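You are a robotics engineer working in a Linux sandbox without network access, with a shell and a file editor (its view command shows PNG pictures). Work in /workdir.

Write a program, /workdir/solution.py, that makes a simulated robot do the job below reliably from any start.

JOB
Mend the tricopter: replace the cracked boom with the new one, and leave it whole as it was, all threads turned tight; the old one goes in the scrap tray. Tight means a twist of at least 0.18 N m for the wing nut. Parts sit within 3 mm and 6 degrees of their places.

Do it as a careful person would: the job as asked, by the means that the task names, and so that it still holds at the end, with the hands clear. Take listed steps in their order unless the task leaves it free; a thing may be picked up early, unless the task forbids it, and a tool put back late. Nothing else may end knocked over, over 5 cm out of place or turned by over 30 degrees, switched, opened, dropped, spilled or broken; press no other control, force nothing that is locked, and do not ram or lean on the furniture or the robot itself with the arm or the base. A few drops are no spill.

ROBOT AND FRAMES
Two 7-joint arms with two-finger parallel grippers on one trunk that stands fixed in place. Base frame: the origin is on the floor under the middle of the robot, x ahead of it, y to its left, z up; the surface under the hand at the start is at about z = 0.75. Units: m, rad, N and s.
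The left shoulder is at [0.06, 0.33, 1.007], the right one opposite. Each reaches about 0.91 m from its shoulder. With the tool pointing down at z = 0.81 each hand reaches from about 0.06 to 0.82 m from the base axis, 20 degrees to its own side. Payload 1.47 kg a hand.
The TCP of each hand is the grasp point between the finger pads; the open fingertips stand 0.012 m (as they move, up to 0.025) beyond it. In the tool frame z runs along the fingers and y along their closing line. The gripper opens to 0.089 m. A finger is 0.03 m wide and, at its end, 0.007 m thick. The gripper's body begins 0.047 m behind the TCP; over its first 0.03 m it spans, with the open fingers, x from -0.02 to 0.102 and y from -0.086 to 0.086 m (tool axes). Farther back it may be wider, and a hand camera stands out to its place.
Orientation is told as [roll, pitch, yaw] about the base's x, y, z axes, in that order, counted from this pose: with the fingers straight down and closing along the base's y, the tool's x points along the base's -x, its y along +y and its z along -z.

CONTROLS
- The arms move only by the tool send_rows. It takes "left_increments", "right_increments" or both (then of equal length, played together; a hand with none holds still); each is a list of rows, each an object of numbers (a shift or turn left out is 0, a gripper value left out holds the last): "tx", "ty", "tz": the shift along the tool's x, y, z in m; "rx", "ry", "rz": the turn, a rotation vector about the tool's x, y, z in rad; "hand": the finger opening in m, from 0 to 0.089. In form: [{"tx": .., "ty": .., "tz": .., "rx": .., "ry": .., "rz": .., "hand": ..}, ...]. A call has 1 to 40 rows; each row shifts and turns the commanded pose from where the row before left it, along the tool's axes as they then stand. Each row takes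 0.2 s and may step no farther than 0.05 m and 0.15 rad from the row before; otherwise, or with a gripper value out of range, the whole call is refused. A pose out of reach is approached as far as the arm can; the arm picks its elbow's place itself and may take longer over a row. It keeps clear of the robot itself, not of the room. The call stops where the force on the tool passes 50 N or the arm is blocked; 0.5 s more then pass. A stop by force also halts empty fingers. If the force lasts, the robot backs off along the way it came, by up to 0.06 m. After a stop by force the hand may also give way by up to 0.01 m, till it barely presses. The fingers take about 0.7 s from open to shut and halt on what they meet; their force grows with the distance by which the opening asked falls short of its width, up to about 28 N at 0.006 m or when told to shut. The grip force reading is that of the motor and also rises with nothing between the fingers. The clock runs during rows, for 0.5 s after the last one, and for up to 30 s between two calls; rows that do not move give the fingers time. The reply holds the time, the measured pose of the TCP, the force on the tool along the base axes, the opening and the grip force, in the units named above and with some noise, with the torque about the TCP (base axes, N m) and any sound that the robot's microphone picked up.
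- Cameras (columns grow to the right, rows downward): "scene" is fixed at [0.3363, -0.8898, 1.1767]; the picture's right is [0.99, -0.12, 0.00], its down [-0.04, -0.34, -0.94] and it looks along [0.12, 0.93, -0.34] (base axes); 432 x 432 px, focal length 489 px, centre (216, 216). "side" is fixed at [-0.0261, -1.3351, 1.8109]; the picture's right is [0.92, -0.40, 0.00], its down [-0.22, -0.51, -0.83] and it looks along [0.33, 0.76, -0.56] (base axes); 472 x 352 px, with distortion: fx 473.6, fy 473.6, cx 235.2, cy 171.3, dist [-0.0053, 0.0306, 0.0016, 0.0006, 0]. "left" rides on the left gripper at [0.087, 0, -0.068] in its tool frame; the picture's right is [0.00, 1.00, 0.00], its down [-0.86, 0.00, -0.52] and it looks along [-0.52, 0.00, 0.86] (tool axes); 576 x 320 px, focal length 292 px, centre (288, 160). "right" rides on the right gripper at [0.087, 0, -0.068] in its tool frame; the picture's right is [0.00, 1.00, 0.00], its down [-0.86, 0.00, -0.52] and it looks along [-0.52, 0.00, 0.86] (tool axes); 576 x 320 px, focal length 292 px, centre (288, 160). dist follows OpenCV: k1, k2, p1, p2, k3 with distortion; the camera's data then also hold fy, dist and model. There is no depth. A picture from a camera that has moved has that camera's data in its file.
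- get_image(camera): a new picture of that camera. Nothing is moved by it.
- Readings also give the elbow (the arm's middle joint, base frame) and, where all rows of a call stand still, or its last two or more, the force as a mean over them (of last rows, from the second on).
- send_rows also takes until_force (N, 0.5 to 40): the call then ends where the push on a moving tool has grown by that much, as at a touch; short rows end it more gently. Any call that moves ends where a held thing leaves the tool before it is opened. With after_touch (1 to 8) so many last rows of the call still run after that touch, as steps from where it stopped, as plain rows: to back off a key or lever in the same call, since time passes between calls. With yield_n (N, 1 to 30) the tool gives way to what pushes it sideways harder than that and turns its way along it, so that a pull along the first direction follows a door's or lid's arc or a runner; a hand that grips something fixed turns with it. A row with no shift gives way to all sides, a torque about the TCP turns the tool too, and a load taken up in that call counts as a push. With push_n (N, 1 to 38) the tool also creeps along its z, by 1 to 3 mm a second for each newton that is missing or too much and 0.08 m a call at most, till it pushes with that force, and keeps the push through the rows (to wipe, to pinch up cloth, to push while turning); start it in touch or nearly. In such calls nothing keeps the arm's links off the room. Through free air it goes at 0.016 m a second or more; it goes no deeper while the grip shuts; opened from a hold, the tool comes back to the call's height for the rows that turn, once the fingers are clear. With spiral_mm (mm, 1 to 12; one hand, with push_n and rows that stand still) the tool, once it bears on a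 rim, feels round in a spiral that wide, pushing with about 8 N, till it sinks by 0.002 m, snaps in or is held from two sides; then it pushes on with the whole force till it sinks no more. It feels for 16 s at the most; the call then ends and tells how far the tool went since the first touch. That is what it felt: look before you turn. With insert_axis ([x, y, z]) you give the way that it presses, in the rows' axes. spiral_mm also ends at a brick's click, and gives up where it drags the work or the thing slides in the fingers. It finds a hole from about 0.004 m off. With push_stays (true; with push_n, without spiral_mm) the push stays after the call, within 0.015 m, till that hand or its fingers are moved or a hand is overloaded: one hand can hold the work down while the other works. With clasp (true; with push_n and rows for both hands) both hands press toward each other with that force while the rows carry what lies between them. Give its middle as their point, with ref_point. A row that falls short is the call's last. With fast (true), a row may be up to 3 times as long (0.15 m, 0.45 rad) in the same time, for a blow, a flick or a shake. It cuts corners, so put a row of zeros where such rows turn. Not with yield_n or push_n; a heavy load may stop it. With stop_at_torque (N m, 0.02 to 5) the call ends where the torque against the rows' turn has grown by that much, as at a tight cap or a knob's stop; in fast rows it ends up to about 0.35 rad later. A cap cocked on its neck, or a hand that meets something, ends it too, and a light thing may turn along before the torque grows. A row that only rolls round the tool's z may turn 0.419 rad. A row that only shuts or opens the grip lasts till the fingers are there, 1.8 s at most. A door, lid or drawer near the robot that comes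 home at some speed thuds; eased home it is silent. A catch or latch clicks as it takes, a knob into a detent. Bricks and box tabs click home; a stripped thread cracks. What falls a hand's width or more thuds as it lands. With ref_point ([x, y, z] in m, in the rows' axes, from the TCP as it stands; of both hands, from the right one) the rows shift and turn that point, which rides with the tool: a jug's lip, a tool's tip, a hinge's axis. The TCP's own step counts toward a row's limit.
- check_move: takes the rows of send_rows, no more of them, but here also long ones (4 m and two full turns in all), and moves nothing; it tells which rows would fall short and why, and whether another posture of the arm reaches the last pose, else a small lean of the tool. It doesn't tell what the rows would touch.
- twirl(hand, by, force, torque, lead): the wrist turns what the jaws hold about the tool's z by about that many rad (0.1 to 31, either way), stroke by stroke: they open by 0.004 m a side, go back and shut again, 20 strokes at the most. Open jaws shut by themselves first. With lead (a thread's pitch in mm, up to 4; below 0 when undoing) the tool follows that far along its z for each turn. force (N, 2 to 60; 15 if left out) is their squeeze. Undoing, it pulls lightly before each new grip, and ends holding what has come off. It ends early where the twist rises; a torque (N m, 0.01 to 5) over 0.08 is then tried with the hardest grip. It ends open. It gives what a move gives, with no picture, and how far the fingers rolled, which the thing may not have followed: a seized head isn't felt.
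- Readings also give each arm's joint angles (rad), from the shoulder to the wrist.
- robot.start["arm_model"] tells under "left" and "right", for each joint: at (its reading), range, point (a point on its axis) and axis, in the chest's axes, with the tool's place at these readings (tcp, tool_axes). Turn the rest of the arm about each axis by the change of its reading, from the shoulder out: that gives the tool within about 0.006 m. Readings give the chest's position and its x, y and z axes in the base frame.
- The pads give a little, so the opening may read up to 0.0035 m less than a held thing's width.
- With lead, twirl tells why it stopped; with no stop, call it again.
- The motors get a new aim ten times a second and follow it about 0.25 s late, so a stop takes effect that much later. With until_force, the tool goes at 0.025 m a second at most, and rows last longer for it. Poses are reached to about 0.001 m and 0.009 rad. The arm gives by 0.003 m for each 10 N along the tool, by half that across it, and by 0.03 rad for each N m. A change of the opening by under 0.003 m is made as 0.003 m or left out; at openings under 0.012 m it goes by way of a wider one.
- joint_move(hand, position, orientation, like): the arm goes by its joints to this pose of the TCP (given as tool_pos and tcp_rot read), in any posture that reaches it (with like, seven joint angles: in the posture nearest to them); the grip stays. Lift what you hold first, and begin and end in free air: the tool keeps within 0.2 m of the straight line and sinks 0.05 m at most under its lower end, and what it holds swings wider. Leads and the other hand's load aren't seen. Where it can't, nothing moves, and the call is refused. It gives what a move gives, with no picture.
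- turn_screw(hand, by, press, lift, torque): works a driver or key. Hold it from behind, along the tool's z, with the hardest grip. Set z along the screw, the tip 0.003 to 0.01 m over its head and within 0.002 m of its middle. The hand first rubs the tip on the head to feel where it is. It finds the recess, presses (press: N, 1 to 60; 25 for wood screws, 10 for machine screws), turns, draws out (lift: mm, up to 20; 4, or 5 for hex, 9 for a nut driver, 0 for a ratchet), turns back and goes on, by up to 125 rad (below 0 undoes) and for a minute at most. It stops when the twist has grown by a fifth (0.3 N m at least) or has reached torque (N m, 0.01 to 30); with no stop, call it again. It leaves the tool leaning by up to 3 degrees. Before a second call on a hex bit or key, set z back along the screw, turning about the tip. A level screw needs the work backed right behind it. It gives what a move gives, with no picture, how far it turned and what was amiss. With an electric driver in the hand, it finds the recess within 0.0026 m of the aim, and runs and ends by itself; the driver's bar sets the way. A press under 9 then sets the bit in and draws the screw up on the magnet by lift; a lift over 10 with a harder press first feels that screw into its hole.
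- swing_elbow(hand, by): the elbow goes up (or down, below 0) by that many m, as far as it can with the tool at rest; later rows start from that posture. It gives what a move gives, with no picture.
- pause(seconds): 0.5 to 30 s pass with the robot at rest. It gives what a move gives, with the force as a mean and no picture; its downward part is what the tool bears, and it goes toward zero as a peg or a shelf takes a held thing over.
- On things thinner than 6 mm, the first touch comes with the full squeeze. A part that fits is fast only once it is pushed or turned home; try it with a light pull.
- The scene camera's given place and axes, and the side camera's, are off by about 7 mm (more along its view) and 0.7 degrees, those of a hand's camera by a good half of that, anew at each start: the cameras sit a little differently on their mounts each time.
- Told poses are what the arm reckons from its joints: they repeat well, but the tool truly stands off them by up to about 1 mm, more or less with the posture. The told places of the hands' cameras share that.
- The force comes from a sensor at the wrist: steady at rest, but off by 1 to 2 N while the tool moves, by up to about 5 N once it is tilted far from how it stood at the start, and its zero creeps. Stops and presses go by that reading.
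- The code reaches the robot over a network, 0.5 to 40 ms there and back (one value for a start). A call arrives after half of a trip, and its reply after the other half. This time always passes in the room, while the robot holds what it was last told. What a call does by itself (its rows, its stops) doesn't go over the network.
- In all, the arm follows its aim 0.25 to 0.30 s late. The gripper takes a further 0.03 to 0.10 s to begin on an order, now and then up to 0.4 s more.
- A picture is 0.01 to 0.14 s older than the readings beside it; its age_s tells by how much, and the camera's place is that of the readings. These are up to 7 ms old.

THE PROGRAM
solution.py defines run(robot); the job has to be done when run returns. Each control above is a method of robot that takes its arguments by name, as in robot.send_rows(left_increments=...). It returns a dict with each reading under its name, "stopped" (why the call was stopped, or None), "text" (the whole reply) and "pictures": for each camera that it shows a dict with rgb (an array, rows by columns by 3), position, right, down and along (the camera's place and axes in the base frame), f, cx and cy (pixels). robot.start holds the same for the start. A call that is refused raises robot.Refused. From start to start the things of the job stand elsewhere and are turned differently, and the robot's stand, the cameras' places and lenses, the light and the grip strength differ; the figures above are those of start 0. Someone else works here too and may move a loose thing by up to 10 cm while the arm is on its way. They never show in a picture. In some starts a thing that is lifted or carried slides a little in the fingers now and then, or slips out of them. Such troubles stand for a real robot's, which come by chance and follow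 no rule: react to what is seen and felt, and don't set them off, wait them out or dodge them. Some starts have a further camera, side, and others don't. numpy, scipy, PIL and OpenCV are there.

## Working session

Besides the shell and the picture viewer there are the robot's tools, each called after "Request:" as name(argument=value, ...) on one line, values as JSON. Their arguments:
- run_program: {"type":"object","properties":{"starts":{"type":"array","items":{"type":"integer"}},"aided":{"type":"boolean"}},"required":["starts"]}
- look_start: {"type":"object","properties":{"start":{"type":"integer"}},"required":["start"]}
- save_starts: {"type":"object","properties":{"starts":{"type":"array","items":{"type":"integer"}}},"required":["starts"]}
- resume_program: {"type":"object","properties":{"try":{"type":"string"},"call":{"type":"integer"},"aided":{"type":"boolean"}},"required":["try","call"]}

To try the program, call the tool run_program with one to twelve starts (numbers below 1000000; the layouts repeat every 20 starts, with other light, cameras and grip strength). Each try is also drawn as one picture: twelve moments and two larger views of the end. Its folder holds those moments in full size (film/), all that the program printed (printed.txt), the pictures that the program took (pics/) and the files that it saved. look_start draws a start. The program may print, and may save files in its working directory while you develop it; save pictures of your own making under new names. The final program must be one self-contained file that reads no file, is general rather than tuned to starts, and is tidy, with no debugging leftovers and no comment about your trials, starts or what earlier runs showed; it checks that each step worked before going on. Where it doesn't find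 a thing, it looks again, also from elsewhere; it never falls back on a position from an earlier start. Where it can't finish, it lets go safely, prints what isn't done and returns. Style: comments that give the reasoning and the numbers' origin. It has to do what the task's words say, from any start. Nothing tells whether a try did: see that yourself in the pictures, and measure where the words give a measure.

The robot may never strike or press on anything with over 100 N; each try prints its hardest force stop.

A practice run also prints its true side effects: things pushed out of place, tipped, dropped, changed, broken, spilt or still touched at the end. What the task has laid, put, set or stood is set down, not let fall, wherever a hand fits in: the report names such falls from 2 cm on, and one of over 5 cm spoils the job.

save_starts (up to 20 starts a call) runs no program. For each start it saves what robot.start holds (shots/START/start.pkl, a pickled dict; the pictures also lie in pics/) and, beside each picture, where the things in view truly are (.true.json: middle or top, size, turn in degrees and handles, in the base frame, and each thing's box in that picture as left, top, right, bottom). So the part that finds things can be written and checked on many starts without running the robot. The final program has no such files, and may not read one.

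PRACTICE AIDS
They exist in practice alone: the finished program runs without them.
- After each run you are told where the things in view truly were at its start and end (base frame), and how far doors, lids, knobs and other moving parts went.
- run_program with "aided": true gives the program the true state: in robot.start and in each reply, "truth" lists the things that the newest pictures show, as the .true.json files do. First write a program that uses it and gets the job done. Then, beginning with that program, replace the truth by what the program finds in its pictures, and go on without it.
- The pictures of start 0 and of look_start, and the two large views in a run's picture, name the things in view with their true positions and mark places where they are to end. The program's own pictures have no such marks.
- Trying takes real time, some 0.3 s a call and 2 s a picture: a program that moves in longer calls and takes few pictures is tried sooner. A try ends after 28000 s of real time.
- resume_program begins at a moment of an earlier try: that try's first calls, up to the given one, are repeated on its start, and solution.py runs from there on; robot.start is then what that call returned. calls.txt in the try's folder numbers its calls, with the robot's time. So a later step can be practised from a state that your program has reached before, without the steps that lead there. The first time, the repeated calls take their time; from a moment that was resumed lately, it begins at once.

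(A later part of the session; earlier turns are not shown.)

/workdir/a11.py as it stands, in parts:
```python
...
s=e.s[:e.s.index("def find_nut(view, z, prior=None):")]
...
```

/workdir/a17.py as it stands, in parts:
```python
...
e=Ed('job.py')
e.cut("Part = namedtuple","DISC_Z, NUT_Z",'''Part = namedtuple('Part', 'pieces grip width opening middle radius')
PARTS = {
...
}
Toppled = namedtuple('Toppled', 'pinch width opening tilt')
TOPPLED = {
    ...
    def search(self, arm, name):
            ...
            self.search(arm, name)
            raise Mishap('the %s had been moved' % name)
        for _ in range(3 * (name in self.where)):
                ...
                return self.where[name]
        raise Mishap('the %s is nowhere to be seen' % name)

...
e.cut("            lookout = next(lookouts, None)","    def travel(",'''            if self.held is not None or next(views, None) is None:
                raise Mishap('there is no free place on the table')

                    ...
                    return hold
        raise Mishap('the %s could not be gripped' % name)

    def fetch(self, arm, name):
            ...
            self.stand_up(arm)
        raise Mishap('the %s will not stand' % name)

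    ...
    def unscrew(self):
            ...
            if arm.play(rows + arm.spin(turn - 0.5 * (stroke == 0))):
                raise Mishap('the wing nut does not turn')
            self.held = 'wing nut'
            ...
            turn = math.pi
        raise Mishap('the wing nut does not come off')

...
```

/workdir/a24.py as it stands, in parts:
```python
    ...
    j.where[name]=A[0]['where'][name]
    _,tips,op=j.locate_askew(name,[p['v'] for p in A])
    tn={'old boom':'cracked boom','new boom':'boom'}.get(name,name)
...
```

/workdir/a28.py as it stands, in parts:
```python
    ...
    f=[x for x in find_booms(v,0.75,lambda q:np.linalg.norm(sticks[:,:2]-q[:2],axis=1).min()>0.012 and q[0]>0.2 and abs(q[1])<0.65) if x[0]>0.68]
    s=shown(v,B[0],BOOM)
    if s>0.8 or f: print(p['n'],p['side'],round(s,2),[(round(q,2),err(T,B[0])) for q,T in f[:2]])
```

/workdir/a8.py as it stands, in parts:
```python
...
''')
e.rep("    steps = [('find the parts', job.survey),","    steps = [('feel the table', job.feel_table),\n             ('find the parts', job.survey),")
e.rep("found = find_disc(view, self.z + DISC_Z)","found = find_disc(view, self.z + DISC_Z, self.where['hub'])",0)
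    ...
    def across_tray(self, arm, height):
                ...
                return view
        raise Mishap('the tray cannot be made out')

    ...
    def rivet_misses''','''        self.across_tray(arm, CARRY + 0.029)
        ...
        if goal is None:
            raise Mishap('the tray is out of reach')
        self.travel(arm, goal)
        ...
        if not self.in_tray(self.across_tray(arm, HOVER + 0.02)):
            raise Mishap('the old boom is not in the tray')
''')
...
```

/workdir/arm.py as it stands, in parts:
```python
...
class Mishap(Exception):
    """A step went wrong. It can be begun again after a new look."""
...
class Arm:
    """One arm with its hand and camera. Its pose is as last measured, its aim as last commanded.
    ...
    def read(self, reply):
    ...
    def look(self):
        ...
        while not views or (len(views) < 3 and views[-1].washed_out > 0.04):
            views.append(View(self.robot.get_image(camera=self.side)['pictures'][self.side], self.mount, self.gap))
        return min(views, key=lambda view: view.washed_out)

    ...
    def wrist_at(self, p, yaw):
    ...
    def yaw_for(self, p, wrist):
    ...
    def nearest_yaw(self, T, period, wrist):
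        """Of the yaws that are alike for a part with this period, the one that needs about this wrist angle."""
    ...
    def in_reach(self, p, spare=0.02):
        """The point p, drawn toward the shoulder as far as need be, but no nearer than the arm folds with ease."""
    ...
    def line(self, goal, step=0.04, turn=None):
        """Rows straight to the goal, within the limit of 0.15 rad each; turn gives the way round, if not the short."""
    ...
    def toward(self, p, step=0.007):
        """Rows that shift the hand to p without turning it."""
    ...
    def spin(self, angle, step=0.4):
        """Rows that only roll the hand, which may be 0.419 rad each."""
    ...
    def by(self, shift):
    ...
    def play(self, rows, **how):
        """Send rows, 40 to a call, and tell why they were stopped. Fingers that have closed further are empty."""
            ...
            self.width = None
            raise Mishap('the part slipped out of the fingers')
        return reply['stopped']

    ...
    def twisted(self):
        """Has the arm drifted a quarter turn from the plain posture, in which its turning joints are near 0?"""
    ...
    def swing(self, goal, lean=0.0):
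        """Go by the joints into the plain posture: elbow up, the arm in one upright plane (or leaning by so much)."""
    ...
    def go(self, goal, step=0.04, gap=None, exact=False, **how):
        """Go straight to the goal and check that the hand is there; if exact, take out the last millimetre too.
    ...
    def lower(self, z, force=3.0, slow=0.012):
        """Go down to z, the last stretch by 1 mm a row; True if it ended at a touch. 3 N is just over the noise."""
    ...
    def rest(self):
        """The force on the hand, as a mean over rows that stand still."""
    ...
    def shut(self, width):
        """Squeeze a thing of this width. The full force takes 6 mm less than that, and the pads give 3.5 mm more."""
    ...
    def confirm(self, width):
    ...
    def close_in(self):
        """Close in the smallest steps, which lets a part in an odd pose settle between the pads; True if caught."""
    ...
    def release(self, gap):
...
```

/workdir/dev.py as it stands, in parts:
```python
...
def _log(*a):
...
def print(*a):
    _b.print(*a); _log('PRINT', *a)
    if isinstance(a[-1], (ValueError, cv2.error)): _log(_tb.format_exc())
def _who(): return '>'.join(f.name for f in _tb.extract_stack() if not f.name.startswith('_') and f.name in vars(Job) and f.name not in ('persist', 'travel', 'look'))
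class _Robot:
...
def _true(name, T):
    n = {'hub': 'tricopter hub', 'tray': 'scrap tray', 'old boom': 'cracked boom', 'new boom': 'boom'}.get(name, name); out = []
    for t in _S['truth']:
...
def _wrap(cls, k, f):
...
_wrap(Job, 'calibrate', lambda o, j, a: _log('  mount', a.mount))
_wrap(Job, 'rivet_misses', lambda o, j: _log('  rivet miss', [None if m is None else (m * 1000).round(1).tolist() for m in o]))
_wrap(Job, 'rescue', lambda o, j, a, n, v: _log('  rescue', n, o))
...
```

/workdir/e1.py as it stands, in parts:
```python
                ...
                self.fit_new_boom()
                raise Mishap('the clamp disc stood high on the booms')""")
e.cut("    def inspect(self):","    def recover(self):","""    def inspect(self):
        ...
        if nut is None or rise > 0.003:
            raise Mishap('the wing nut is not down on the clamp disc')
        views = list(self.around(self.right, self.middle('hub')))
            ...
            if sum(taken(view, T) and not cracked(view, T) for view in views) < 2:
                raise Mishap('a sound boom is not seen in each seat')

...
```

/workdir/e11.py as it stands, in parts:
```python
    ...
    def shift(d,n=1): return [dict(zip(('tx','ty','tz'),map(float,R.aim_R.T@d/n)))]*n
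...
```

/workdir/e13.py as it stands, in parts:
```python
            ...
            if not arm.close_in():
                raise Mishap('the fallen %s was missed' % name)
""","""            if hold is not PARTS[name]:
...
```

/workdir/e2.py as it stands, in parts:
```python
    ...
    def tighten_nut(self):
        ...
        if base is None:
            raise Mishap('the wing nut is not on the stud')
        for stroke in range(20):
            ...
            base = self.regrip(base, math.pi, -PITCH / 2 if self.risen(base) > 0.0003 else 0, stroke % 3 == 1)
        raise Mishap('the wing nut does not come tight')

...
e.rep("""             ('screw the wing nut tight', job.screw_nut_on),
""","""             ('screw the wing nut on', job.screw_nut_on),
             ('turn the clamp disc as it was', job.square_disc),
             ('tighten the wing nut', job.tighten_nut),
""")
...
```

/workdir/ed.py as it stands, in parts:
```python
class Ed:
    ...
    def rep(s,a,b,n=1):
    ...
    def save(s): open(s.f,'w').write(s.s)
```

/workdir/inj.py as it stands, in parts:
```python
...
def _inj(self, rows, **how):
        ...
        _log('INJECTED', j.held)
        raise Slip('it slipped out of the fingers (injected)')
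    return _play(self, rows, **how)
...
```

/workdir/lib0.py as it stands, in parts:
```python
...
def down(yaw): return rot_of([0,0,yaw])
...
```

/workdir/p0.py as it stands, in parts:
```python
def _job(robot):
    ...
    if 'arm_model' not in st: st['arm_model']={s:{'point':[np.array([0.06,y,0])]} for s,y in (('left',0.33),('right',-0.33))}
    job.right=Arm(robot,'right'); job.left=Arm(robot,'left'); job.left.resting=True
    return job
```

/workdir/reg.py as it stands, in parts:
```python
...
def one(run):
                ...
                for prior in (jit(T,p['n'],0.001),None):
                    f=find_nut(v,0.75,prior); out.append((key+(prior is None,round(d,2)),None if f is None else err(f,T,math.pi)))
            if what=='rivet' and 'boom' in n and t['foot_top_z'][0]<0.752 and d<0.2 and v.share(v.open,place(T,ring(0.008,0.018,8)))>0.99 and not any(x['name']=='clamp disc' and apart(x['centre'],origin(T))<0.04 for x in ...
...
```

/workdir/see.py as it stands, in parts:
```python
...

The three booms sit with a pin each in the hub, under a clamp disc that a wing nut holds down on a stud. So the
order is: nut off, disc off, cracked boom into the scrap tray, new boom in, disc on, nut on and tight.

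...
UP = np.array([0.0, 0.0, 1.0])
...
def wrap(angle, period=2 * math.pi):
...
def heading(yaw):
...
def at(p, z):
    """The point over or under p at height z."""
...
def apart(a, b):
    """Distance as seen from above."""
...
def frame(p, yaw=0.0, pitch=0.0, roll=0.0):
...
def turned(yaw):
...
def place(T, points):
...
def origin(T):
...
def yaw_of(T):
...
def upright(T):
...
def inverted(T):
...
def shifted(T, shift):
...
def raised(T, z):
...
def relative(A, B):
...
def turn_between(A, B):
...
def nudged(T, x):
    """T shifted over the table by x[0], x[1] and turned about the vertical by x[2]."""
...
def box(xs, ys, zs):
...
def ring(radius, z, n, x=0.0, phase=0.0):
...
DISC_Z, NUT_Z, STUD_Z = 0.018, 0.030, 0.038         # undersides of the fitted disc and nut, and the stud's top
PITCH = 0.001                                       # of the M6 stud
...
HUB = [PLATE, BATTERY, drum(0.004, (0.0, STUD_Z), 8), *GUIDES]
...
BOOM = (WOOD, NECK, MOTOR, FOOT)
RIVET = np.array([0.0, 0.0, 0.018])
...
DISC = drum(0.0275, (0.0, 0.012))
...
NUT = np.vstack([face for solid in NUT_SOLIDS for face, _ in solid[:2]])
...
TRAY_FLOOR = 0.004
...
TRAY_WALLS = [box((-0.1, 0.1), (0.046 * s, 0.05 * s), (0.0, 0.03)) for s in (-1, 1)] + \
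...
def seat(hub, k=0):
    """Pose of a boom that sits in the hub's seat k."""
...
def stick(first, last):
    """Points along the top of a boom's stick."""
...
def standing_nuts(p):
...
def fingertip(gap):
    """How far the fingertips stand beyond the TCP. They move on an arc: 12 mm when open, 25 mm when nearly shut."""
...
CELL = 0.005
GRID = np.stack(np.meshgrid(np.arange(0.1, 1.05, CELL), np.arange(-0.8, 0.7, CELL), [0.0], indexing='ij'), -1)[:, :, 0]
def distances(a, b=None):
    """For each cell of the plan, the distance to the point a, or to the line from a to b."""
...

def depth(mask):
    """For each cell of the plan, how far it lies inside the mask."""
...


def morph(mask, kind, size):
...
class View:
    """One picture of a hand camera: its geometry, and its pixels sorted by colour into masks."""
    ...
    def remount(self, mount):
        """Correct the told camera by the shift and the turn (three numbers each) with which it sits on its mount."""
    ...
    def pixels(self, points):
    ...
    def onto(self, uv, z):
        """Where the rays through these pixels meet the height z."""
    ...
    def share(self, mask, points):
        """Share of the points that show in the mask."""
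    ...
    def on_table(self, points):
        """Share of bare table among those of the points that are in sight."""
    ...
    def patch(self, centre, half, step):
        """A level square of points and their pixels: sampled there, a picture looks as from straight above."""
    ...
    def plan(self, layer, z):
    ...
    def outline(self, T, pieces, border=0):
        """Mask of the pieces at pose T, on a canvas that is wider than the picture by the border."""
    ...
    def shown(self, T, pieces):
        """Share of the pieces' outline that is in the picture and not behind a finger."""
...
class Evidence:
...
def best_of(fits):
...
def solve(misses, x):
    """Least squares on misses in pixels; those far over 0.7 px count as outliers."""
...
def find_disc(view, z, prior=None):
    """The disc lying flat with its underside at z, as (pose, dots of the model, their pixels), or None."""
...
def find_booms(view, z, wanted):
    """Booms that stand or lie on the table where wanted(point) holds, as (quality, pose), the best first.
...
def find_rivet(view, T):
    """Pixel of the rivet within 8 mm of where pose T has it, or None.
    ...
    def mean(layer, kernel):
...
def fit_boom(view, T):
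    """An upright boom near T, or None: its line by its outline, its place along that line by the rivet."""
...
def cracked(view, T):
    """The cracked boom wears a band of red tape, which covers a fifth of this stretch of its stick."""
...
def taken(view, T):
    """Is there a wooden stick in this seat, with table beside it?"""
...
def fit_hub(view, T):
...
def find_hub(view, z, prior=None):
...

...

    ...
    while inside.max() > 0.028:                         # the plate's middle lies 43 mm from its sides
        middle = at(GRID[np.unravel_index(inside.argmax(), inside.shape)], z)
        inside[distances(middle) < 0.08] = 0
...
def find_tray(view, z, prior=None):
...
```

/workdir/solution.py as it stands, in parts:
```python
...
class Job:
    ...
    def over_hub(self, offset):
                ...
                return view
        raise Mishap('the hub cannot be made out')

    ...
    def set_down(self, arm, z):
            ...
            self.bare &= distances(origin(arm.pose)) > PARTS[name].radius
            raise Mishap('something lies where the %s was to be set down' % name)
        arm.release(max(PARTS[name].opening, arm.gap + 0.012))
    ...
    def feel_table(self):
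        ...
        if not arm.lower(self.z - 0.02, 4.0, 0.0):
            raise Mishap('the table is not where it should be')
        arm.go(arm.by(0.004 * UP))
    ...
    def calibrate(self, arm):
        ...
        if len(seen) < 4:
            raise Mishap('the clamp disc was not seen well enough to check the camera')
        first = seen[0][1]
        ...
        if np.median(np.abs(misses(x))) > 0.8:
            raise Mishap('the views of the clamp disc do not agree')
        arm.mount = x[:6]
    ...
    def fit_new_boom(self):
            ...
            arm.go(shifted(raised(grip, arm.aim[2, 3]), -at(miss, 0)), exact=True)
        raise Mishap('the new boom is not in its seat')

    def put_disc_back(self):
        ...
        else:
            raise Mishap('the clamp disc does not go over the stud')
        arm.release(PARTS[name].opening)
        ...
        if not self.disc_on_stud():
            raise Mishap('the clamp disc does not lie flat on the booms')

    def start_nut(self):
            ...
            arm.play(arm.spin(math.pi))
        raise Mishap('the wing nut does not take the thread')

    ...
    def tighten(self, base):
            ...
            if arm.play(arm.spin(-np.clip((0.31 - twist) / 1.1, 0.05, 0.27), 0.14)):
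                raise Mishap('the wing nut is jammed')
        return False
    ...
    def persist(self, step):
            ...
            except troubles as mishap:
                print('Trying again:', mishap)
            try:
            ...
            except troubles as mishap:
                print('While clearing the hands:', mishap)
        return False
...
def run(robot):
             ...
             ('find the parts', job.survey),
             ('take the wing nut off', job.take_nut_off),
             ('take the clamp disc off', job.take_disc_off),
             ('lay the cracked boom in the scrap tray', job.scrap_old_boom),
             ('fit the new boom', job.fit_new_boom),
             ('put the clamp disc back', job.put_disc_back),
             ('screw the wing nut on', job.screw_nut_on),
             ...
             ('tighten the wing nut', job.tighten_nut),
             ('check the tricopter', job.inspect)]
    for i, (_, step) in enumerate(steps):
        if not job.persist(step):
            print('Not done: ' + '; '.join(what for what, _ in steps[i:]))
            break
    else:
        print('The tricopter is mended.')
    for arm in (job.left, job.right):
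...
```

```bash
cd /workdir && cat > job.py <<'EOF'


# ================================================================ the bench: what lies where, and moving over it

# How each loose part is held: the hand's pose in the part's frame, the width between the pads and their opening on
# the way down; then the part's middle (along its x) and its radius as seen from above.
#   Nut: by the flats of both wings, the fingertips 1 mm above its body.
#   Disc: by its rim, the fingertips 3 mm above its underside, and so clear of the booms.
#   Boom: by the bare stick, between the hub's guides and the wiring; that is also near its centre of weight.
Part = namedtuple('Part', 'pieces grip width opening middle radius')
PARTS = {
    'wing nut': Part([NUT], frame((0, 0, 0.037)), 0.004, 0.03, 0.0, 0.02),
    'clamp disc': Part([DISC], frame((0, 0, 0.025)), 0.055, 0.075, 0.0, 0.03),
    'old boom': Part(BOOM, frame((0.051, 0, 0.029)), 0.012, 0.036, 0.058, 0.072),
    'new boom': Part(BOOM, frame((0.051, 0, 0.029)), 0.012, 0.036, 0.058, 0.072),
}

# How a part that has fallen over is stood up: the point to pinch, the width there, the opening, and how far the
# hand then tilts. It tips the rest of the way by itself. The nut is taken from wing tip to wing tip and the boom
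# by its motor. A nut that is upside down, or nearly, is first turned onto its side. The old boom is taken as it lies.
Toppled = namedtuple('Toppled', 'pinch width opening tilt')
TOPPLED = {
    'wing nut': Toppled((0, 0, 0.0163), 0.035, 0.048, math.radians(65)),
    'new boom': Toppled((0.111, 0, 0.041), 0.028, 0.044, math.radians(75)),
}
NUT_ON_WINGS = Toppled((0, 0, 0.024), 0.035, 0.048, math.radians(32))
NUT_INVERTED = Toppled((0, 0, 0.006), 0.016, 0.034, math.radians(65))

# Heights over the table. Parts are carried low, so that a slip does no harm: their underside passes 8 mm over the
# motor shafts (48 mm), which are the tallest things. An empty hand hovers with its fingertips 80 mm up; from there
# its camera has the place under the fingers in full view.
CARRY = 0.056
HOVER = 0.105


class Bench:
    """What is known of the table and of the things on it, and how a hand gets from one place to another."""

    def __init__(self, robot):
        self.robot = robot
        self.right, self.left = self.arms = Arm(robot, 'right'), Arm(robot, 'left')
        self.z = 0.75                               # the table's height as the description gives it, until it is felt
        self.bare = np.zeros(GRID.shape[:2], bool)  # where bare table has been seen
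        self.where = {}                             # poses of the hub, the tray and the loose parts, as last known
        self.seats = {0, 1, 2}                      # those that hold a boom
        self.held = None                            # the part that is being carried

    def other(self, arm):
        return self.left if arm is self.right else self.right

    def middle(self, name):
        return place(self.where[name], (PARTS[name].middle if name in PARTS else 0, 0, 0))

    # ---------------------------------------------------------------- looking

    def note(self, view):
        self.bare |= view.plan(morph(view.table, cv2.MORPH_OPEN, 3), self.z) > 0.9
        return view

    def look(self, arm):
        return self.note(arm.look())

    def near_a_hand(self, p):
        """Is this in the work area before the robot? Other kit stands farther off."""
        return p[0] > 0.2 and abs(p[1]) < 0.65 and min(apart(p, arm.shoulder) for arm in self.arms) < 0.8

    def loose(self, p):
        """Could a thing at p be a loose part, and not a piece of the tricopter?"""
        sticks = np.vstack([place(seat(self.where['hub'], k), stick(0, 0.11)) for k in self.seats])
        return np.linalg.norm(sticks[:, :2] - p[:2], axis=1).min() > 0.012 and self.near_a_hand(p)

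    def clear_of_hub(self, boom):
        return min(apart(p, self.middle('hub')) for p in place(boom, stick(-0.009, 0.125))) > 0.045

    def standing_boom(self, view, near):
        """The exact pose of a boom near this one, if it stands on the table or in its seat and not across the hub."""
        T = fit_boom(view, near) if near is not None and upright(near) else None
        if T is None or self.clear_of_hub(T):
            return T
        home = seat(self.where['hub'])
        return T if apart(origin(T), origin(home)) < 0.012 and turn_between(T, home) < 0.3 else None

    def boom_in(self, view, name):
        T = self.standing_boom(view, self.where.get(name))
        if T is not None:
            return T
        for quality, rough in find_booms(view, self.z, self.loose):
            if quality > 0.68 and cracked(view, rough) == (name == 'old boom'):
                T = self.standing_boom(view, rough)
                if T is not None or self.clear_of_hub(rough):
                    return rough if T is None else T
        return None

    def disc_in(self, view):
        """The disc is either on the stud, or on the table clear of the plate and (unlike a print) with table round."""
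        prior = self.where.get('clamp disc')
        found = find_disc(view, self.z + DISC_Z, prior)
        if found and apart(origin(found[0]), self.middle('hub')) < 0.005:
            return found[0]
        found = find_disc(view, self.z, prior)
        if not found:
            return None
        T, out = found[0], apart(origin(found[0]), self.middle('hub'))
        return T if out > 0.07 and (out < 0.15 or view.on_table(place(T, ring(0.045, 0, 24))) > 0.4) else None

    def spy(self, view, name):
        """The thing's pose if it shows in this view, which is then also noted; else None."""
        prior = self.where.get(name)
        if name == 'hub':
            T = None if prior is None else fit_hub(view, prior)
            T = find_hub(view, self.z, prior) if T is None else T
        elif name == 'tray':
            T = find_tray(view, self.z, prior)
        elif name == 'clamp disc':
            T = self.disc_in(view)
        elif name == 'wing nut':
            T = find_nut(view, self.z, prior, self.loose)
        else:
            T = self.boom_in(view, name)
        if T is None or not self.near_a_hand(origin(T)):
            return None
        self.where[name] = T
        return T

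    def around(self, arm, p):
        """Views of p from four sides, from high enough to take in more than the 10 cm that a thing may be moved."""
        for wrist in np.array([2.35, 0.8, -0.8, -2.35]) * (1 if arm.wrist > 0 else -1):
            yaw = arm.yaw_for(p, wrist)
            self.travel(arm, frame(arm.in_reach(at(p - 0.02 * heading(yaw), self.z + 0.21)), yaw), 0.08)
            yield self.look(arm)

    def all_over(self, arm):
        """Views that together cover the work area, each part of it from several sides."""
        for out, wrist in ((0.48, -2.2), (0.48, 0.0), (0.48, 2.2), (0.58, 2.8), (0.58, 0.0)):
            for bearing in ((0.1, 0.65, -0.3) if arm is self.right else (-0.2, -0.7)):
                p = arm.in_reach(at(arm.shoulder + out * heading(bearing), self.z + 0.25))
                self.travel(arm, frame(p, arm.yaw_for(p, wrist)))
                yield self.look(arm)

    # ---------------------------------------------------------------- finding room

    def walls(self):
        """For each cell, the distance to the edge of the table as seen so far. Beyond it there may be a wall."""
        _, labels = cv2.connectedComponents((~morph(self.bare, cv2.MORPH_CLOSE, 3)).astype(np.uint8))
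        return depth(labels != labels[0, 0])

    def room(self, but):
        """For each cell, the distance to the nearest thing but this one. The tricopter is 148 mm from stud to tip."""
        room = depth(morph(self.bare, cv2.MORPH_CLOSE, 3))
        for name in self.where.keys() - {but}:
            extent = {'hub': 0.148, 'tray': 0.112}.get(name) or PARTS[name].radius
            room = np.minimum(room, distances(self.middle(name)) - extent)
        return room

    def free_spot(self, arms, radius, cost, but=None):
        """The bare spot of this radius with the least cost that these arms reach; an empty hand looks on for one.

        Each centimetre counts threefold by which it has less than 3 cm to spare, lies within 12 cm of a wall (the
        hand with its camera is about that big) or lies beyond 58 cm, where an arm begins to stretch.
        """
        views = self.all_over(arms[0])
        while True:
            room = self.room(but)
            total = cost + 3 * np.clip(0.12 - self.walls(), 0, None) + 3 * np.clip(radius + 0.03 - room, 0, None)
            total[room < radius] = np.inf
            for arm in arms:
                out = distances(arm.shoulder)
                total += 3 * np.clip(out - 0.58, 0, None)
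                total[(out < (0.3 if arm is self.right else 0.38)) | (out > 0.68)] = np.inf
            if np.isfinite(total.min()):
                return cheapest(total, self.z)
            if self.held is not None or next(views, None) is None:
                raise Mishap('there is no free place on the table')

    # ---------------------------------------------------------------- getting about

    def travel(self, arm, goal, gap=None, exact=False):
        """Take a hand to the goal: straight up, across above everything, and straight down with a stop on touch."""
        self.withdraw(self.other(arm))
        if arm.resting or (arm.twisted() and self.held is None):
            self.unfold(arm, goal)
        high = max(arm.aim[2, 3], goal[2, 3])
        if apart(origin(arm.aim), origin(goal)) > 0.02 or turn_between(arm.aim, goal) > 0.2:
            high = max(high, self.z + (HOVER if self.held is None else CARRY + PARTS[self.held].grip[2, 3]))
        if arm.aim[2, 3] < min(high - 0.002, self.z + HOVER):
            arm.rise(min(high, self.z + HOVER + 0.02), 0.015)
        step = 0.04 if self.held is None else 0.025
        if turn_between(arm.aim, goal) > 0.6 and high < self.z + 0.18:
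            self.turn_in_the_open(arm, goal, high, step)
        if goal[2, 3] < min(self.z + HOVER, high) - 0.002:
            arm.go(raised(goal, min(high, self.z + HOVER)), step, gap)
            arm.go(goal, 0.01, exact=exact, until_force=5)
        else:
            arm.go(goal, step, gap, exact)

    def unfold(self, arm, goal):
        """Bring the arm over the goal in its plain posture. A move by the joints may sag 5 cm, so it starts higher."""
        safe = self.z + HOVER + 0.06
        if arm.aim[2, 3] < safe - 0.01:
            arm.rise(safe)
        p = arm.in_reach(at(origin(goal), max(goal[2, 3], safe)))
        arm.resting = False
        arm.swing(frame(p, arm.yaw_for(p, np.clip(arm.wrist_at(p, yaw_of(goal)), -2.8, 2.8))))

    def turn_in_the_open(self, arm, goal, z, step):
        """The camera sweeps 10 cm round a hand that turns; if the way passes nearer to a wall, turn on a detour."""
        start, end, walls = origin(arm.aim), origin(goal), self.walls()
        if walls[distances(start, end) < CELL].min(initial=1) < 0.1:
            barred = (walls < 0.11) | (distances(arm.shoulder) > 0.66)
            via = cheapest(distances(start) + distances(end) + 9 * barred, z)
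            for T in (arm.aim, goal):
                arm.go(frame(via, yaw_of(T) + arm.bearing(via) - arm.bearing(origin(T))), step)

    def withdraw(self, arm):
        """Fold an arm away before its own shoulder, the elbow leaning in, where it is clear of the other and a wall."""
        if not arm.resting:
            arm.rise(self.z + HOVER + 0.02)
            p = at(arm.shoulder + 0.32 * heading(0.2 * arm.sign - 0.3), self.z + (0.3 if arm is self.right else 0.45))
            arm.swing(frame(p, arm.yaw_for(p, np.clip(arm.wrist, -2.4, 2.4))), 0.35)
            arm.resting = True


# ================================================================ handling: searching, picking up and setting down

class Handling(Bench):
    """Gets a named part into a hand and out of it again, wherever and however it lies."""

    # ---------------------------------------------------------------- searching

    def search(self, arm, name):
        """Look from all sides where the thing was last known, freeing it if it lies askew; then look everywhere."""
        if self.held is not None:
            self.put_aside(arm)
            self.search(arm, name)
            raise Mishap('the %s had been moved' % name)
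        for _ in range(3 * (name in self.where)):
            views = []
            for view in self.around(arm, self.middle(name)):
                if self.spy(view, name) is not None:
                    return self.where[name]
                views.append(view)
            if name not in PARTS or not self.rescue(arm, name, views):
                break
        for view in self.all_over(arm):
            if self.spy(view, name) is not None:
                return self.where[name]
        raise Mishap('the %s is nowhere to be seen' % name)

    def sight(self, arm, name):
        T = self.spy(self.look(arm), name)
        return self.search(arm, name) if T is None else T

    def over_hub(self, offset):
        """Take the right hand to the pose offset(hub), measure the hub afresh from there, and give that view."""
        arm = self.right
        for _ in range(4):
            hub = self.where['hub']
            self.travel(arm, offset(hub))
            view = self.look(arm)
            T = fit_hub(view, hub)
            if T is not None:
                self.where['hub'] = T
                return view
            if self.spy(view, 'hub') is None:
                self.search(arm, 'hub')
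        raise Mishap('the hub cannot be made out')

    # ---------------------------------------------------------------- picking up

    def hold_for(self, name):
        T = self.where[name]
        if name == 'wing nut' and T[2, 2] < -0.3:
            return NUT_INVERTED if inverted(T) else NUT_ON_WINGS
        return PARTS[name] if upright(T) else TOPPLED.get(name, PARTS[name])

    def grip_pose(self, arm, name):
        """Where the hand has to be to take the part as it now lies, with the wrist near its middle if it may."""
        T, hold = self.where[name], self.hold_for(name)
        if hold is NUT_INVERTED:                    # the fingertips reach 10 mm down the body, beside the wings
            return frame(at(origin(T), self.z + 0.035), arm.nearest_yaw(T, math.pi, 0.0))
        if hold is not PARTS[name]:                 # the fingertips just off the table, the camera over the part's foot
            z = self.z + fingertip(hold.width) + 0.0006
            return frame(at(place(T, hold.pinch), z), math.atan2(-T[1, 2], -T[0, 2]))
        if not upright(T):                          # a boom on its side, the fingertips 2 mm off the table
            return frame(at(place(T, (0.051, 0, 0.012)), self.z + 0.027), yaw_of(T))
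        if name == 'wing nut':
            T = frame(origin(T), arm.nearest_yaw(T, math.pi, 0.0))
        elif name == 'clamp disc' and T[2, 3] > self.z + 0.01:      # on the stud: the fingers come down between booms
            T = frame(origin(T), arm.nearest_yaw(self.where['hub'], math.pi / 3, 0.0))
        elif name == 'clamp disc':
            T = frame(origin(T), arm.yaw_for(origin(T), 0.0))
        return T @ PARTS[name].grip

    def reaches(self, arm, name):
        return apart(origin(self.grip_pose(arm, name)), arm.shoulder) < arm.reach(self.z + HOVER)

    def level_wings(self, arm):
        """A nut on its side may rest on one wing. Half-open fingers press both wings down until they lie level."""
        opening = arm.gap
        arm.release(0.023)
        arm.lower(self.z + 0.0102 + fingertip(0.023), 3.0, 0.008)
        arm.go(arm.by(0.004 * UP), 0.001)
        arm.release(opening)

    def reach_for(self, arm, name):
        """Bring the open fingers round the part, and give the hold that they are set for.

        The part may be moved while the arm is on its way, so it is measured from just above it, and once more when
        the fingers are beside it. Any change begins the approach again.
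        """
        unseen = blocked = 0
        for _ in range(8):
            if not self.reaches(arm, name):
                self.search(arm, name)
                if not self.reaches(arm, name) and self.reaches(self.other(arm), name):
                    self.pass_on(name, self.other(arm), self.middle('hub'))
                continue
            standing = upright(self.where[name])
            self.travel(arm, raised(self.grip_pose(arm, name), self.z + HOVER), self.hold_for(name).opening)
            self.sight(arm, name)
            goal = self.grip_pose(arm, name)
            if apart(origin(goal), origin(arm.aim)) > 0.015 or turn_between(goal, arm.aim) > 0.2 or \
                    arm.aim[2, 3] > self.z + HOVER + 0.01 or upright(self.where[name]) != standing:
                continue
            arm.go(raised(goal, max(goal[2, 3] + 0.03, self.z + 0.078)), 0.02, exact=True)
            if self.hold_for(name) is TOPPLED['wing nut']:
                self.level_wings(arm)
            if arm.lower(goal[2, 3], 4.0, 0.0):     # a finger has landed on something
                blocked += 1
                if blocked > standing:
                    self.rescue(arm, name, list(self.around(arm, self.middle(name))))
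            elif standing and self.spy(self.look(arm), name) is None and not unseen:
                unseen += 1                         # once only, as the fingers themselves may hide it
            else:
                goal = self.grip_pose(arm, name)
                if apart(origin(goal), origin(arm.pose)) < 0.006 and turn_between(goal, arm.pose) < 0.15:
                    if np.linalg.norm(origin(goal) - origin(arm.pose)) > 0.0008 or turn_between(goal, arm.pose) > 0.02:
                        arm.aim = arm.pose
                        arm.go(goal)
                    return self.hold_for(name)
        raise Mishap('the %s could not be gripped' % name)

    def fetch(self, arm, name):
        """Grip the part, standing it up first if need be. Gives its pose in the hand; the pads centre and square it."""
        if name not in self.where:
            self.search(arm, name)
        for _ in range(5):
            hold = self.reach_for(arm, name)
            if hold is PARTS[name]:
                arm.shut(hold.width)
                if name == 'wing nut' and arm.gap > 0.012:      # that is its body: it is upside down after all
                    hold = NUT_INVERTED
                else:
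                    arm.confirm(hold.width)
                    self.held = name
                    inside = relative(arm.pose, self.where[name])
                    yaw = yaw_of(inside) - (0 if name == 'clamp disc' else wrap(yaw_of(inside), math.pi))
                    return frame((inside[0, 3], 0, inside[2, 3]), yaw)
            elif not arm.close_in():
                raise Mishap('the fallen %s was missed' % name)
            arm.width, self.held = arm.gap, name
            self.stand_up(arm, hold)
        raise Mishap('the %s will not stand' % name)

    def lift(self, arm):
        arm.rise(self.z + CARRY + PARTS[self.held].grip[2, 3], 0.008)

    # ---------------------------------------------------------------- parts that have fallen

    def stand_up(self, arm, hold):
        """Carry a fallen part to a free spot, tilt the hand until the part is nearly upright, and set it down.

        The tilted hand lies low over the 12 cm behind the part, which have to be clear. The arm can tilt it that
        far when it is well stretched and the wrist stands at about 50 degrees.
        """
        name = self.held
        here, radius, room = origin(arm.pose), PARTS[name].radius + 0.03, self.room(name)
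        plans = []
        for wrist in (-0.85, 0.85):
            yaw = arm.yaw_for(here, wrist)
            behind = [ndimage.shift(room, -d * heading(yaw)[:2] / CELL, order=0) for d in (0.06, 0.12)]
            cost = distances(here) + 4 * np.clip(0.05 - np.minimum(*behind), 0, None) + \
                3 * np.clip(0.5 - distances(arm.shoulder), 0, None)
            p = self.free_spot([arm], radius, cost, name)
            plans.append((-cost.flat[distances(p).argmin()] - 0.02 * abs(arm.wrist - wrist), (p, yaw)))
        p, yaw = best_of(plans)
        self.lift(arm)
        self.travel(arm, frame(at(p, arm.aim[2, 3]), yaw))
        arm.go(frame(at(p, self.z + 0.075), yaw, hold.tilt), 0.02, until_force=10)
        arm.lower(self.z + 0.015, 3.0, 0.045)
        arm.release(hold.opening + 0.01)
        self.held = None
        self.where[name] = frame(at(p - 0.015 * heading(yaw), self.z), yaw)
        arm.go(arm.by(0.05 * arm.aim[:3, 2] + 0.02 * UP), 0.01)
        arm.go(frame(at(p, self.z + HOVER + 0.03), yaw), 0.02)
        self.sight(arm, name)

    def locate_askew(self, name, views):
        """A part in any pose near where it was last known, as (middle, pose of the fingertips, opening), or None."""
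        hub, part = self.where['hub'], PARTS[name]
        booms = [place(seat(hub, k), piece) for k in self.seats for piece in BOOM]
        fixed = [place(hub, piece) for piece in HUB] + [place(self.where['tray'], piece) for piece in TRAY_WALLS]
        others = [place(self.where[other], piece) for other in self.where.keys() & PARTS.keys() - {name}
                  for piece in PARTS[other].pieces]
        points, _ = views[0].patch(at(self.middle(name), self.z), 0.13, 0.001)
        floor = relief(booms + others + fixed, points)
        masks = []
        for view in views:
            if name == 'wing nut':
                mask = (greyness(view) > 0.6) & (view.norm[..., 1] > 0.62)
            else:                                   # closing the wood's mask bridges the rivet and the tape
                mask = view.orange if name == 'clamp disc' else morph(view.timber, cv2.MORPH_CLOSE, 17)
            masks.append(mask & view.open & ~morph(view.outline(np.eye(4), booms), cv2.MORPH_DILATE, 3))
        bodies = carve(views, masks, points, floor)
        if part.pieces is BOOM:
            bodies = sticks_through(bodies, views, masks)
            black = [morph(view.dark & ~view.outline(np.eye(4), booms + fixed), cv2.MORPH_OPEN, 5) for view in views]
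            motors = carve(views, black, points, floor)
        for spots in bodies:                        # the part has the right size and, unlike a print, table round it
            middle = spots.mean(0)
            size = np.linalg.norm(spots - middle, axis=1).max() / part.radius
            if not 0.3 < size < 1.3 or self.bare[abs(distances(middle) - 0.09) < CELL].mean() < 0.35:
                continue
            if part.pieces is BOOM:                 # by the stick if there is room beside it, or else by the motor
                own = [m for m in motors if len(m) and np.linalg.norm(spots - m.mean(0), axis=1).min() < 0.025]
                pinch = pinch_for(spots, 0.023, points, np.maximum(floor, relief(motors, points))) or \
                    pinch_for(np.vstack([spots, *own]), 0.055, points, floor, 0.017)
            else:
                pinch = pinch_for(spots, 0.07, points, floor)
            if pinch:
                return (at(middle, self.z), *pinch)
        return None

    def rescue(self, arm, name, views):
        """Move a part that lies askew to bare table, where it comes to one of its known rests. False if none shows."""
        found = self.locate_askew(name, views)
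        if found is None:
            return False
        part, (middle, tips, opening) = PARTS[name], found
        carry = self.free_spot([arm], part.radius + 0.03, distances(middle), name) - middle
        goal = frame(origin(tips) + 0.025 * UP, arm.nearest_yaw(tips, math.pi, 0.0))
        self.travel(arm, raised(goal, self.z + HOVER), opening, exact=True)
        unloaded = arm.rest()
        arm.lower(goal[2, 3], 4.0, 0.0)
        self.where[name] = frame(middle, yaw_of(goal)) @ frame((-part.middle, 0, 0))
        if not arm.close_in():
            arm.release(opening)
            return True
        # A short lift weighs the catch: each part is under 1 N, and the tricopter is over 2.5 N.
        arm.go(arm.by(0.008 * UP), 0.002)
        if arm.rest()[2] < unloaded[2] - 1.8:
            arm.go(arm.by(-0.008 * UP), 0.002)
            arm.release(opening)
            return True
        arm.width, self.held = arm.gap, name
        arm.rise(self.z + HOVER + 0.015, 0.005)
        self.travel(arm, arm.by(carry))
        arm.lower(self.z + 0.025, 5.0, 0.04)
        self.where[name] = shifted(self.where[name], carry)
        on_edge = name == 'clamp disc' and arm.gap < 0.02
        arm.release(0.089 if on_edge else opening)
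        self.held = None
        if on_edge:                                 # held by its faces, it stays on its rim: one finger tips it over
            arm.rise(self.z + 0.058)
            arm.go(arm.by(0.06 * arm.aim[:3, 1]), 0.004, until_force=5)
            self.where[name] = shifted(self.where[name], 0.033 * arm.aim[:3, 1])
        return True

    # ---------------------------------------------------------------- setting down

    def set_down(self, arm, z):
        """Lower the part until it is felt to stand, which should be with the hand at z, and only then let go."""
        name = self.held
        arm.lower(z - 0.004, 3.0, 0.014)
        if arm.pose[2, 3] > z + 0.01:
            self.bare &= distances(origin(arm.pose)) > PARTS[name].radius
            raise Mishap('something lies where the %s was to be set down' % name)
        arm.release(max(PARTS[name].opening, arm.gap + 0.012))
        self.note_let_go(arm)

    def note_let_go(self, arm):
        self.where[self.held] = raised(arm.pose @ np.linalg.inv(PARTS[self.held].grip), self.z)
        self.held = None

    def park(self, arm, p, yaw):
        """Set the part down on the table at p, and see that it is there."""
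        name = self.held
        self.travel(arm, frame(at(p, arm.aim[2, 3]), yaw))
        self.set_down(arm, self.z + PARTS[name].grip[2, 3])
        arm.rise(self.z + HOVER)
        self.sight(arm, name)

    def put_aside(self, arm):
        self.lift(arm)
        p = self.free_spot([arm], PARTS[self.held].radius + 0.02, distances(origin(arm.aim)), self.held)
        self.park(arm, p, yaw_of(arm.aim))

    def pass_on(self, name, giver, destination):
        """One arm sets the part down on the way to its destination, placed and turned so that both can take it."""
        p = self.free_spot(self.arms, 0.075, distances(self.middle(name)) + distances(destination), name)
        yaw = min(np.arange(0, 2 * math.pi, 0.1), key=lambda yaw: max(abs(arm.wrist_at(p, yaw)) for arm in self.arms))
        self.fetch(giver, name)
        self.lift(giver)
        self.park(giver, p, yaw)


# ================================================================ the job

CLEAR_OF_WINGS = 0.045      # an opening at which the fingers turn round the nut's wings with 5 mm to spare
NUT_GRIP = PARTS['wing nut'].grip[2, 3]
TIGHT = 0.29                # N m: the 0.18 that are asked for, and a good half more for the sensor's drift and friction
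TRIES = 10                  # for each step; a part can slip several times running


class Job(Handling):
    """The steps. The right hand does all the work at the hub; the left only helps where the right cannot reach.

    The tricopter is light and stands loose, so a twist on the nut would turn all of it. The hand therefore presses
    it onto the table through the nut while it turns.
    """

    def __init__(self, robot):
        super().__init__(robot)
        self.first_views = [self.note(View(robot.start['pictures'][arm.side], arm.mount, arm.gap)) for arm in self.arms]
        self.give = None                    # how far the aim has to be set off for each newton of press
        self.zero = self.slack = None       # the force and the twist that the hand reads when it bears nothing
        self.strokes = 0                    # half turns that it took to get the nut off
        self.disc_yaw = None                # how the disc was turned on the hub
        self.disc_wrist = 0.0

    # ---------------------------------------------------------------- getting to know the place

    def feel_table(self):
        """Touch a bare spot with the shut fingers: once quickly, and once slowly for the measure."""
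        arm = self.right
        p = self.free_spot([arm], 0.05, distances(origin(arm.pose)))
        self.travel(arm, frame(at(p, self.z + HOVER), arm.yaw_for(p, -2.2)), 0.0)
        if not arm.lower(self.z - 0.02, 4.0, 0.0):
            raise Mishap('the table is not where it should be')
        arm.go(arm.by(0.004 * UP))
        if not arm.lower(arm.aim[2, 3] - 0.008, 3.0):
            raise Mishap('the table is not where it should be')
        self.z = arm.pose[2, 3] - fingertip(arm.gap)
        arm.go(raised(arm.aim, self.z + HOVER), 0.03, gap=CLEAR_OF_WINGS)

    def find(self, name):
        if name in self.where or not any(self.spy(view, name) is not None for view in self.first_views):
            self.search(self.right, name)

    def survey(self):
        """Find everything before anything is taken apart, while the disc still lies flat as a target for the camera."""
        self.find('hub')
        self.calibrate(self.right)
        self.first_views[0].remount(self.right.mount)
        self.find('tray')
        self.find('new boom')
        if self.scrapper(seat(self.where['hub'])) is self.left:
            self.calibrate(self.left)
        # A pressing arm gives upward (0.3 mm a newton, and the pads nearly as much again) and outward.
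        self.give = -0.00055 * UP - 0.0002 * heading(self.right.bearing(self.middle('hub')))

    def calibrate(self, arm):
        """Measure how a camera sits on its mount. It is off by some 4 mm, and the parts fit within about 1 mm.

        The disc's dots are viewed from four sides and two heights. Only the true mount lets all views agree.
        """
        seen = []
        for wrist, height in ((-2.2, 0.15), (-2.2, HOVER), (-0.7, HOVER), (0.8, HOVER), (2.2, HOVER), (2.2, 0.15)):
            p = arm.in_reach(at(origin(self.where['hub']), self.z + height))
            self.travel(arm, frame(p, arm.yaw_for(p, wrist)), CLEAR_OF_WINGS)
            view = self.look(arm)
            found = find_disc(view, self.z + DISC_Z, self.where['hub'])
            if found:
                seen.append((view, *found))
            if not found or apart(origin(found[0]), origin(self.where['hub'])) > 0.02:
                self.sight(arm, 'hub')
        seen = [s for s in seen if apart(origin(s[1]), origin(seen[-1][1])) < 0.02]
        if len(seen) < 4:
            raise Mishap('the clamp disc was not seen well enough to check the camera')
        first = seen[0][1]

        def misses(x):                      # x: the mount, kept within three times its stated error, and the disc
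            out = [x[:6] / (0.012, 0.012, 0.02, 0.025, 0.025, 0.025)]
            for view, T, dots, uv in seen:
                view.remount(x[:6])
                sixths = yaw_of(T) - yaw_of(first) - wrap(yaw_of(T) - yaw_of(first), math.pi / 3)
                out.append((view.pixels(place(nudged(first, x[6:] + (0, 0, sixths)), dots)) - uv).ravel())
            return np.concatenate(out)
        x = solve(misses, np.zeros(9))
        if np.median(np.abs(misses(x))) > 0.8:
            raise Mishap('the views of the clamp disc do not agree')
        arm.mount = x[:6]
        disc = self.where['clamp disc'] = nudged(first, x[6:])
        self.where['hub'] = shifted(self.where['hub'], at(origin(disc) - origin(self.where['hub']), 0))
        self.disc_yaw = yaw_of(disc) - yaw_of(self.where['hub'])

    # ---------------------------------------------------------------- working on the nut
    # It is turned in strokes of half a turn, so that its wings stand the same way at each new grip. "Base" is the
    # hand's pose on the nut without any press; it follows the thread from stroke to stroke.

    def over_stud(self, height, wrist=None, yaw=None):
        """Take the hand over the stud, at this wrist angle or yaw, and give the view from there."""
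        def offset(hub):
            p = origin(hub) + height * UP
            return frame(p, self.right.yaw_for(p, wrist) if yaw is None else yaw)
        return self.over_hub(offset)

    def nut_on_stud(self, wrist):
        """The nut's pose on the stud and how far it stands above the disc, or (None, None).

        The camera looks at a slant, so a raised nut seems to lie behind the stud; that shift gives its height.
        """
        view = self.over_stud(HOVER, wrist)
        stud = origin(self.where['hub'])
        overlap, nut = fit_nut(view, greyness(view), standing_nuts(stud + NUT_Z * UP))
        ray, offset = origin(nut) + 0.012 * UP - view.eye, (origin(nut) - stud)[:2]
        rise = np.clip(-ray[2] * (offset @ ray[:2]) / (ray[:2] @ ray[:2]), 0, STUD_Z - NUT_Z)
        if overlap < 0.45 or np.linalg.norm(offset + rise * ray[:2] / ray[2]) > 0.004:
            return None, None
        return nut, rise

    def pinch_nut(self, wrist):
        """Grip the nut on the stud, with the wrist near this angle. Gives the base, or None if it is not there."""
        arm = self.right
        nut, rise = self.nut_on_stud(wrist)
        if nut is None:
            return None
        self.over_stud(HOVER, yaw=arm.nearest_yaw(nut, math.pi, wrist))
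        height = NUT_Z + NUT_GRIP + (rise if rise > 0.002 else 0)
        arm.go(frame(origin(self.where['hub']) + height * UP, yaw_of(arm.aim)), 0.005, CLEAR_OF_WINGS, exact=True,
               until_force=5)
        self.zero, self.slack = arm.rest(), arm.twist
        arm.grip(PARTS['wing nut'].width)
        return arm.aim

    def risen(self, base):
        return base[2, 3] - self.z - NUT_Z - NUT_GRIP

    def bear(self, base, force):
        """Press straight down on the nut, correcting the aim until less than 2 N is missing or pushes sideways."""
        arm = self.right
        for _ in range(5):
            arm.play(arm.toward(origin(base) + force * self.give, 0.005) + [{}] * 3)
            miss = arm.force - self.zero - force * UP
            self.give = np.clip(self.give + miss * (0.0002, 0.0002, 0.0004) / force, (-4e-4, -4e-4, -8e-4), 4e-4)
            if np.abs(miss).max() < 2:
                break

    def regrip(self, base, back, rise, look):
        """Ease off, open, turn back, and grip the nut again where the thread has taken it. Gives the new base.

        The tricopter can creep on the table, so every few strokes the hub is measured anew.
        """
        arm = self.right
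        arm.width = None
        p = origin(base) + rise * UP
        arm.play(arm.toward(origin(base)) + [{'hand': CLEAR_OF_WINGS}] + arm.toward(p) + arm.spin(back))
        hub = fit_hub(arm.look(), self.where['hub']) if look else None
        if hub is not None:
            self.where['hub'] = hub
            p = at(origin(hub), p[2])
        if hub is not None or np.linalg.norm(origin(arm.pose) - p) > 0.0015:
            arm.aim = arm.pose
            arm.go(frame(p, yaw_of(arm.pose)))
        self.slack = arm.twist
        arm.grip(PARTS['wing nut'].width)
        return arm.aim

    def nut_holds(self, base, lifts=(0.003,)):
        """Does a light pull on the nut take up the tricopter? Half of its 2.7 N counts as yes."""
        arm = self.right
        rows = arm.toward(origin(base))
        for lift in lifts:
            arm.play(rows + arm.line(raised(arm.aim, base[2, 3] + lift), 0.002) + [{}] * 4)
            if arm.force[2] - self.zero[2] < -1.3:
                return True
            rows = []
        return False

    def nut_comes_off(self, base):
        """Lift by stages, as the last thread may still catch when the arm's own give has been taken up."""
        self.held = 'wing nut'
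        if self.nut_holds(base, (0.003, 0.009, 0.015, 0.02)):
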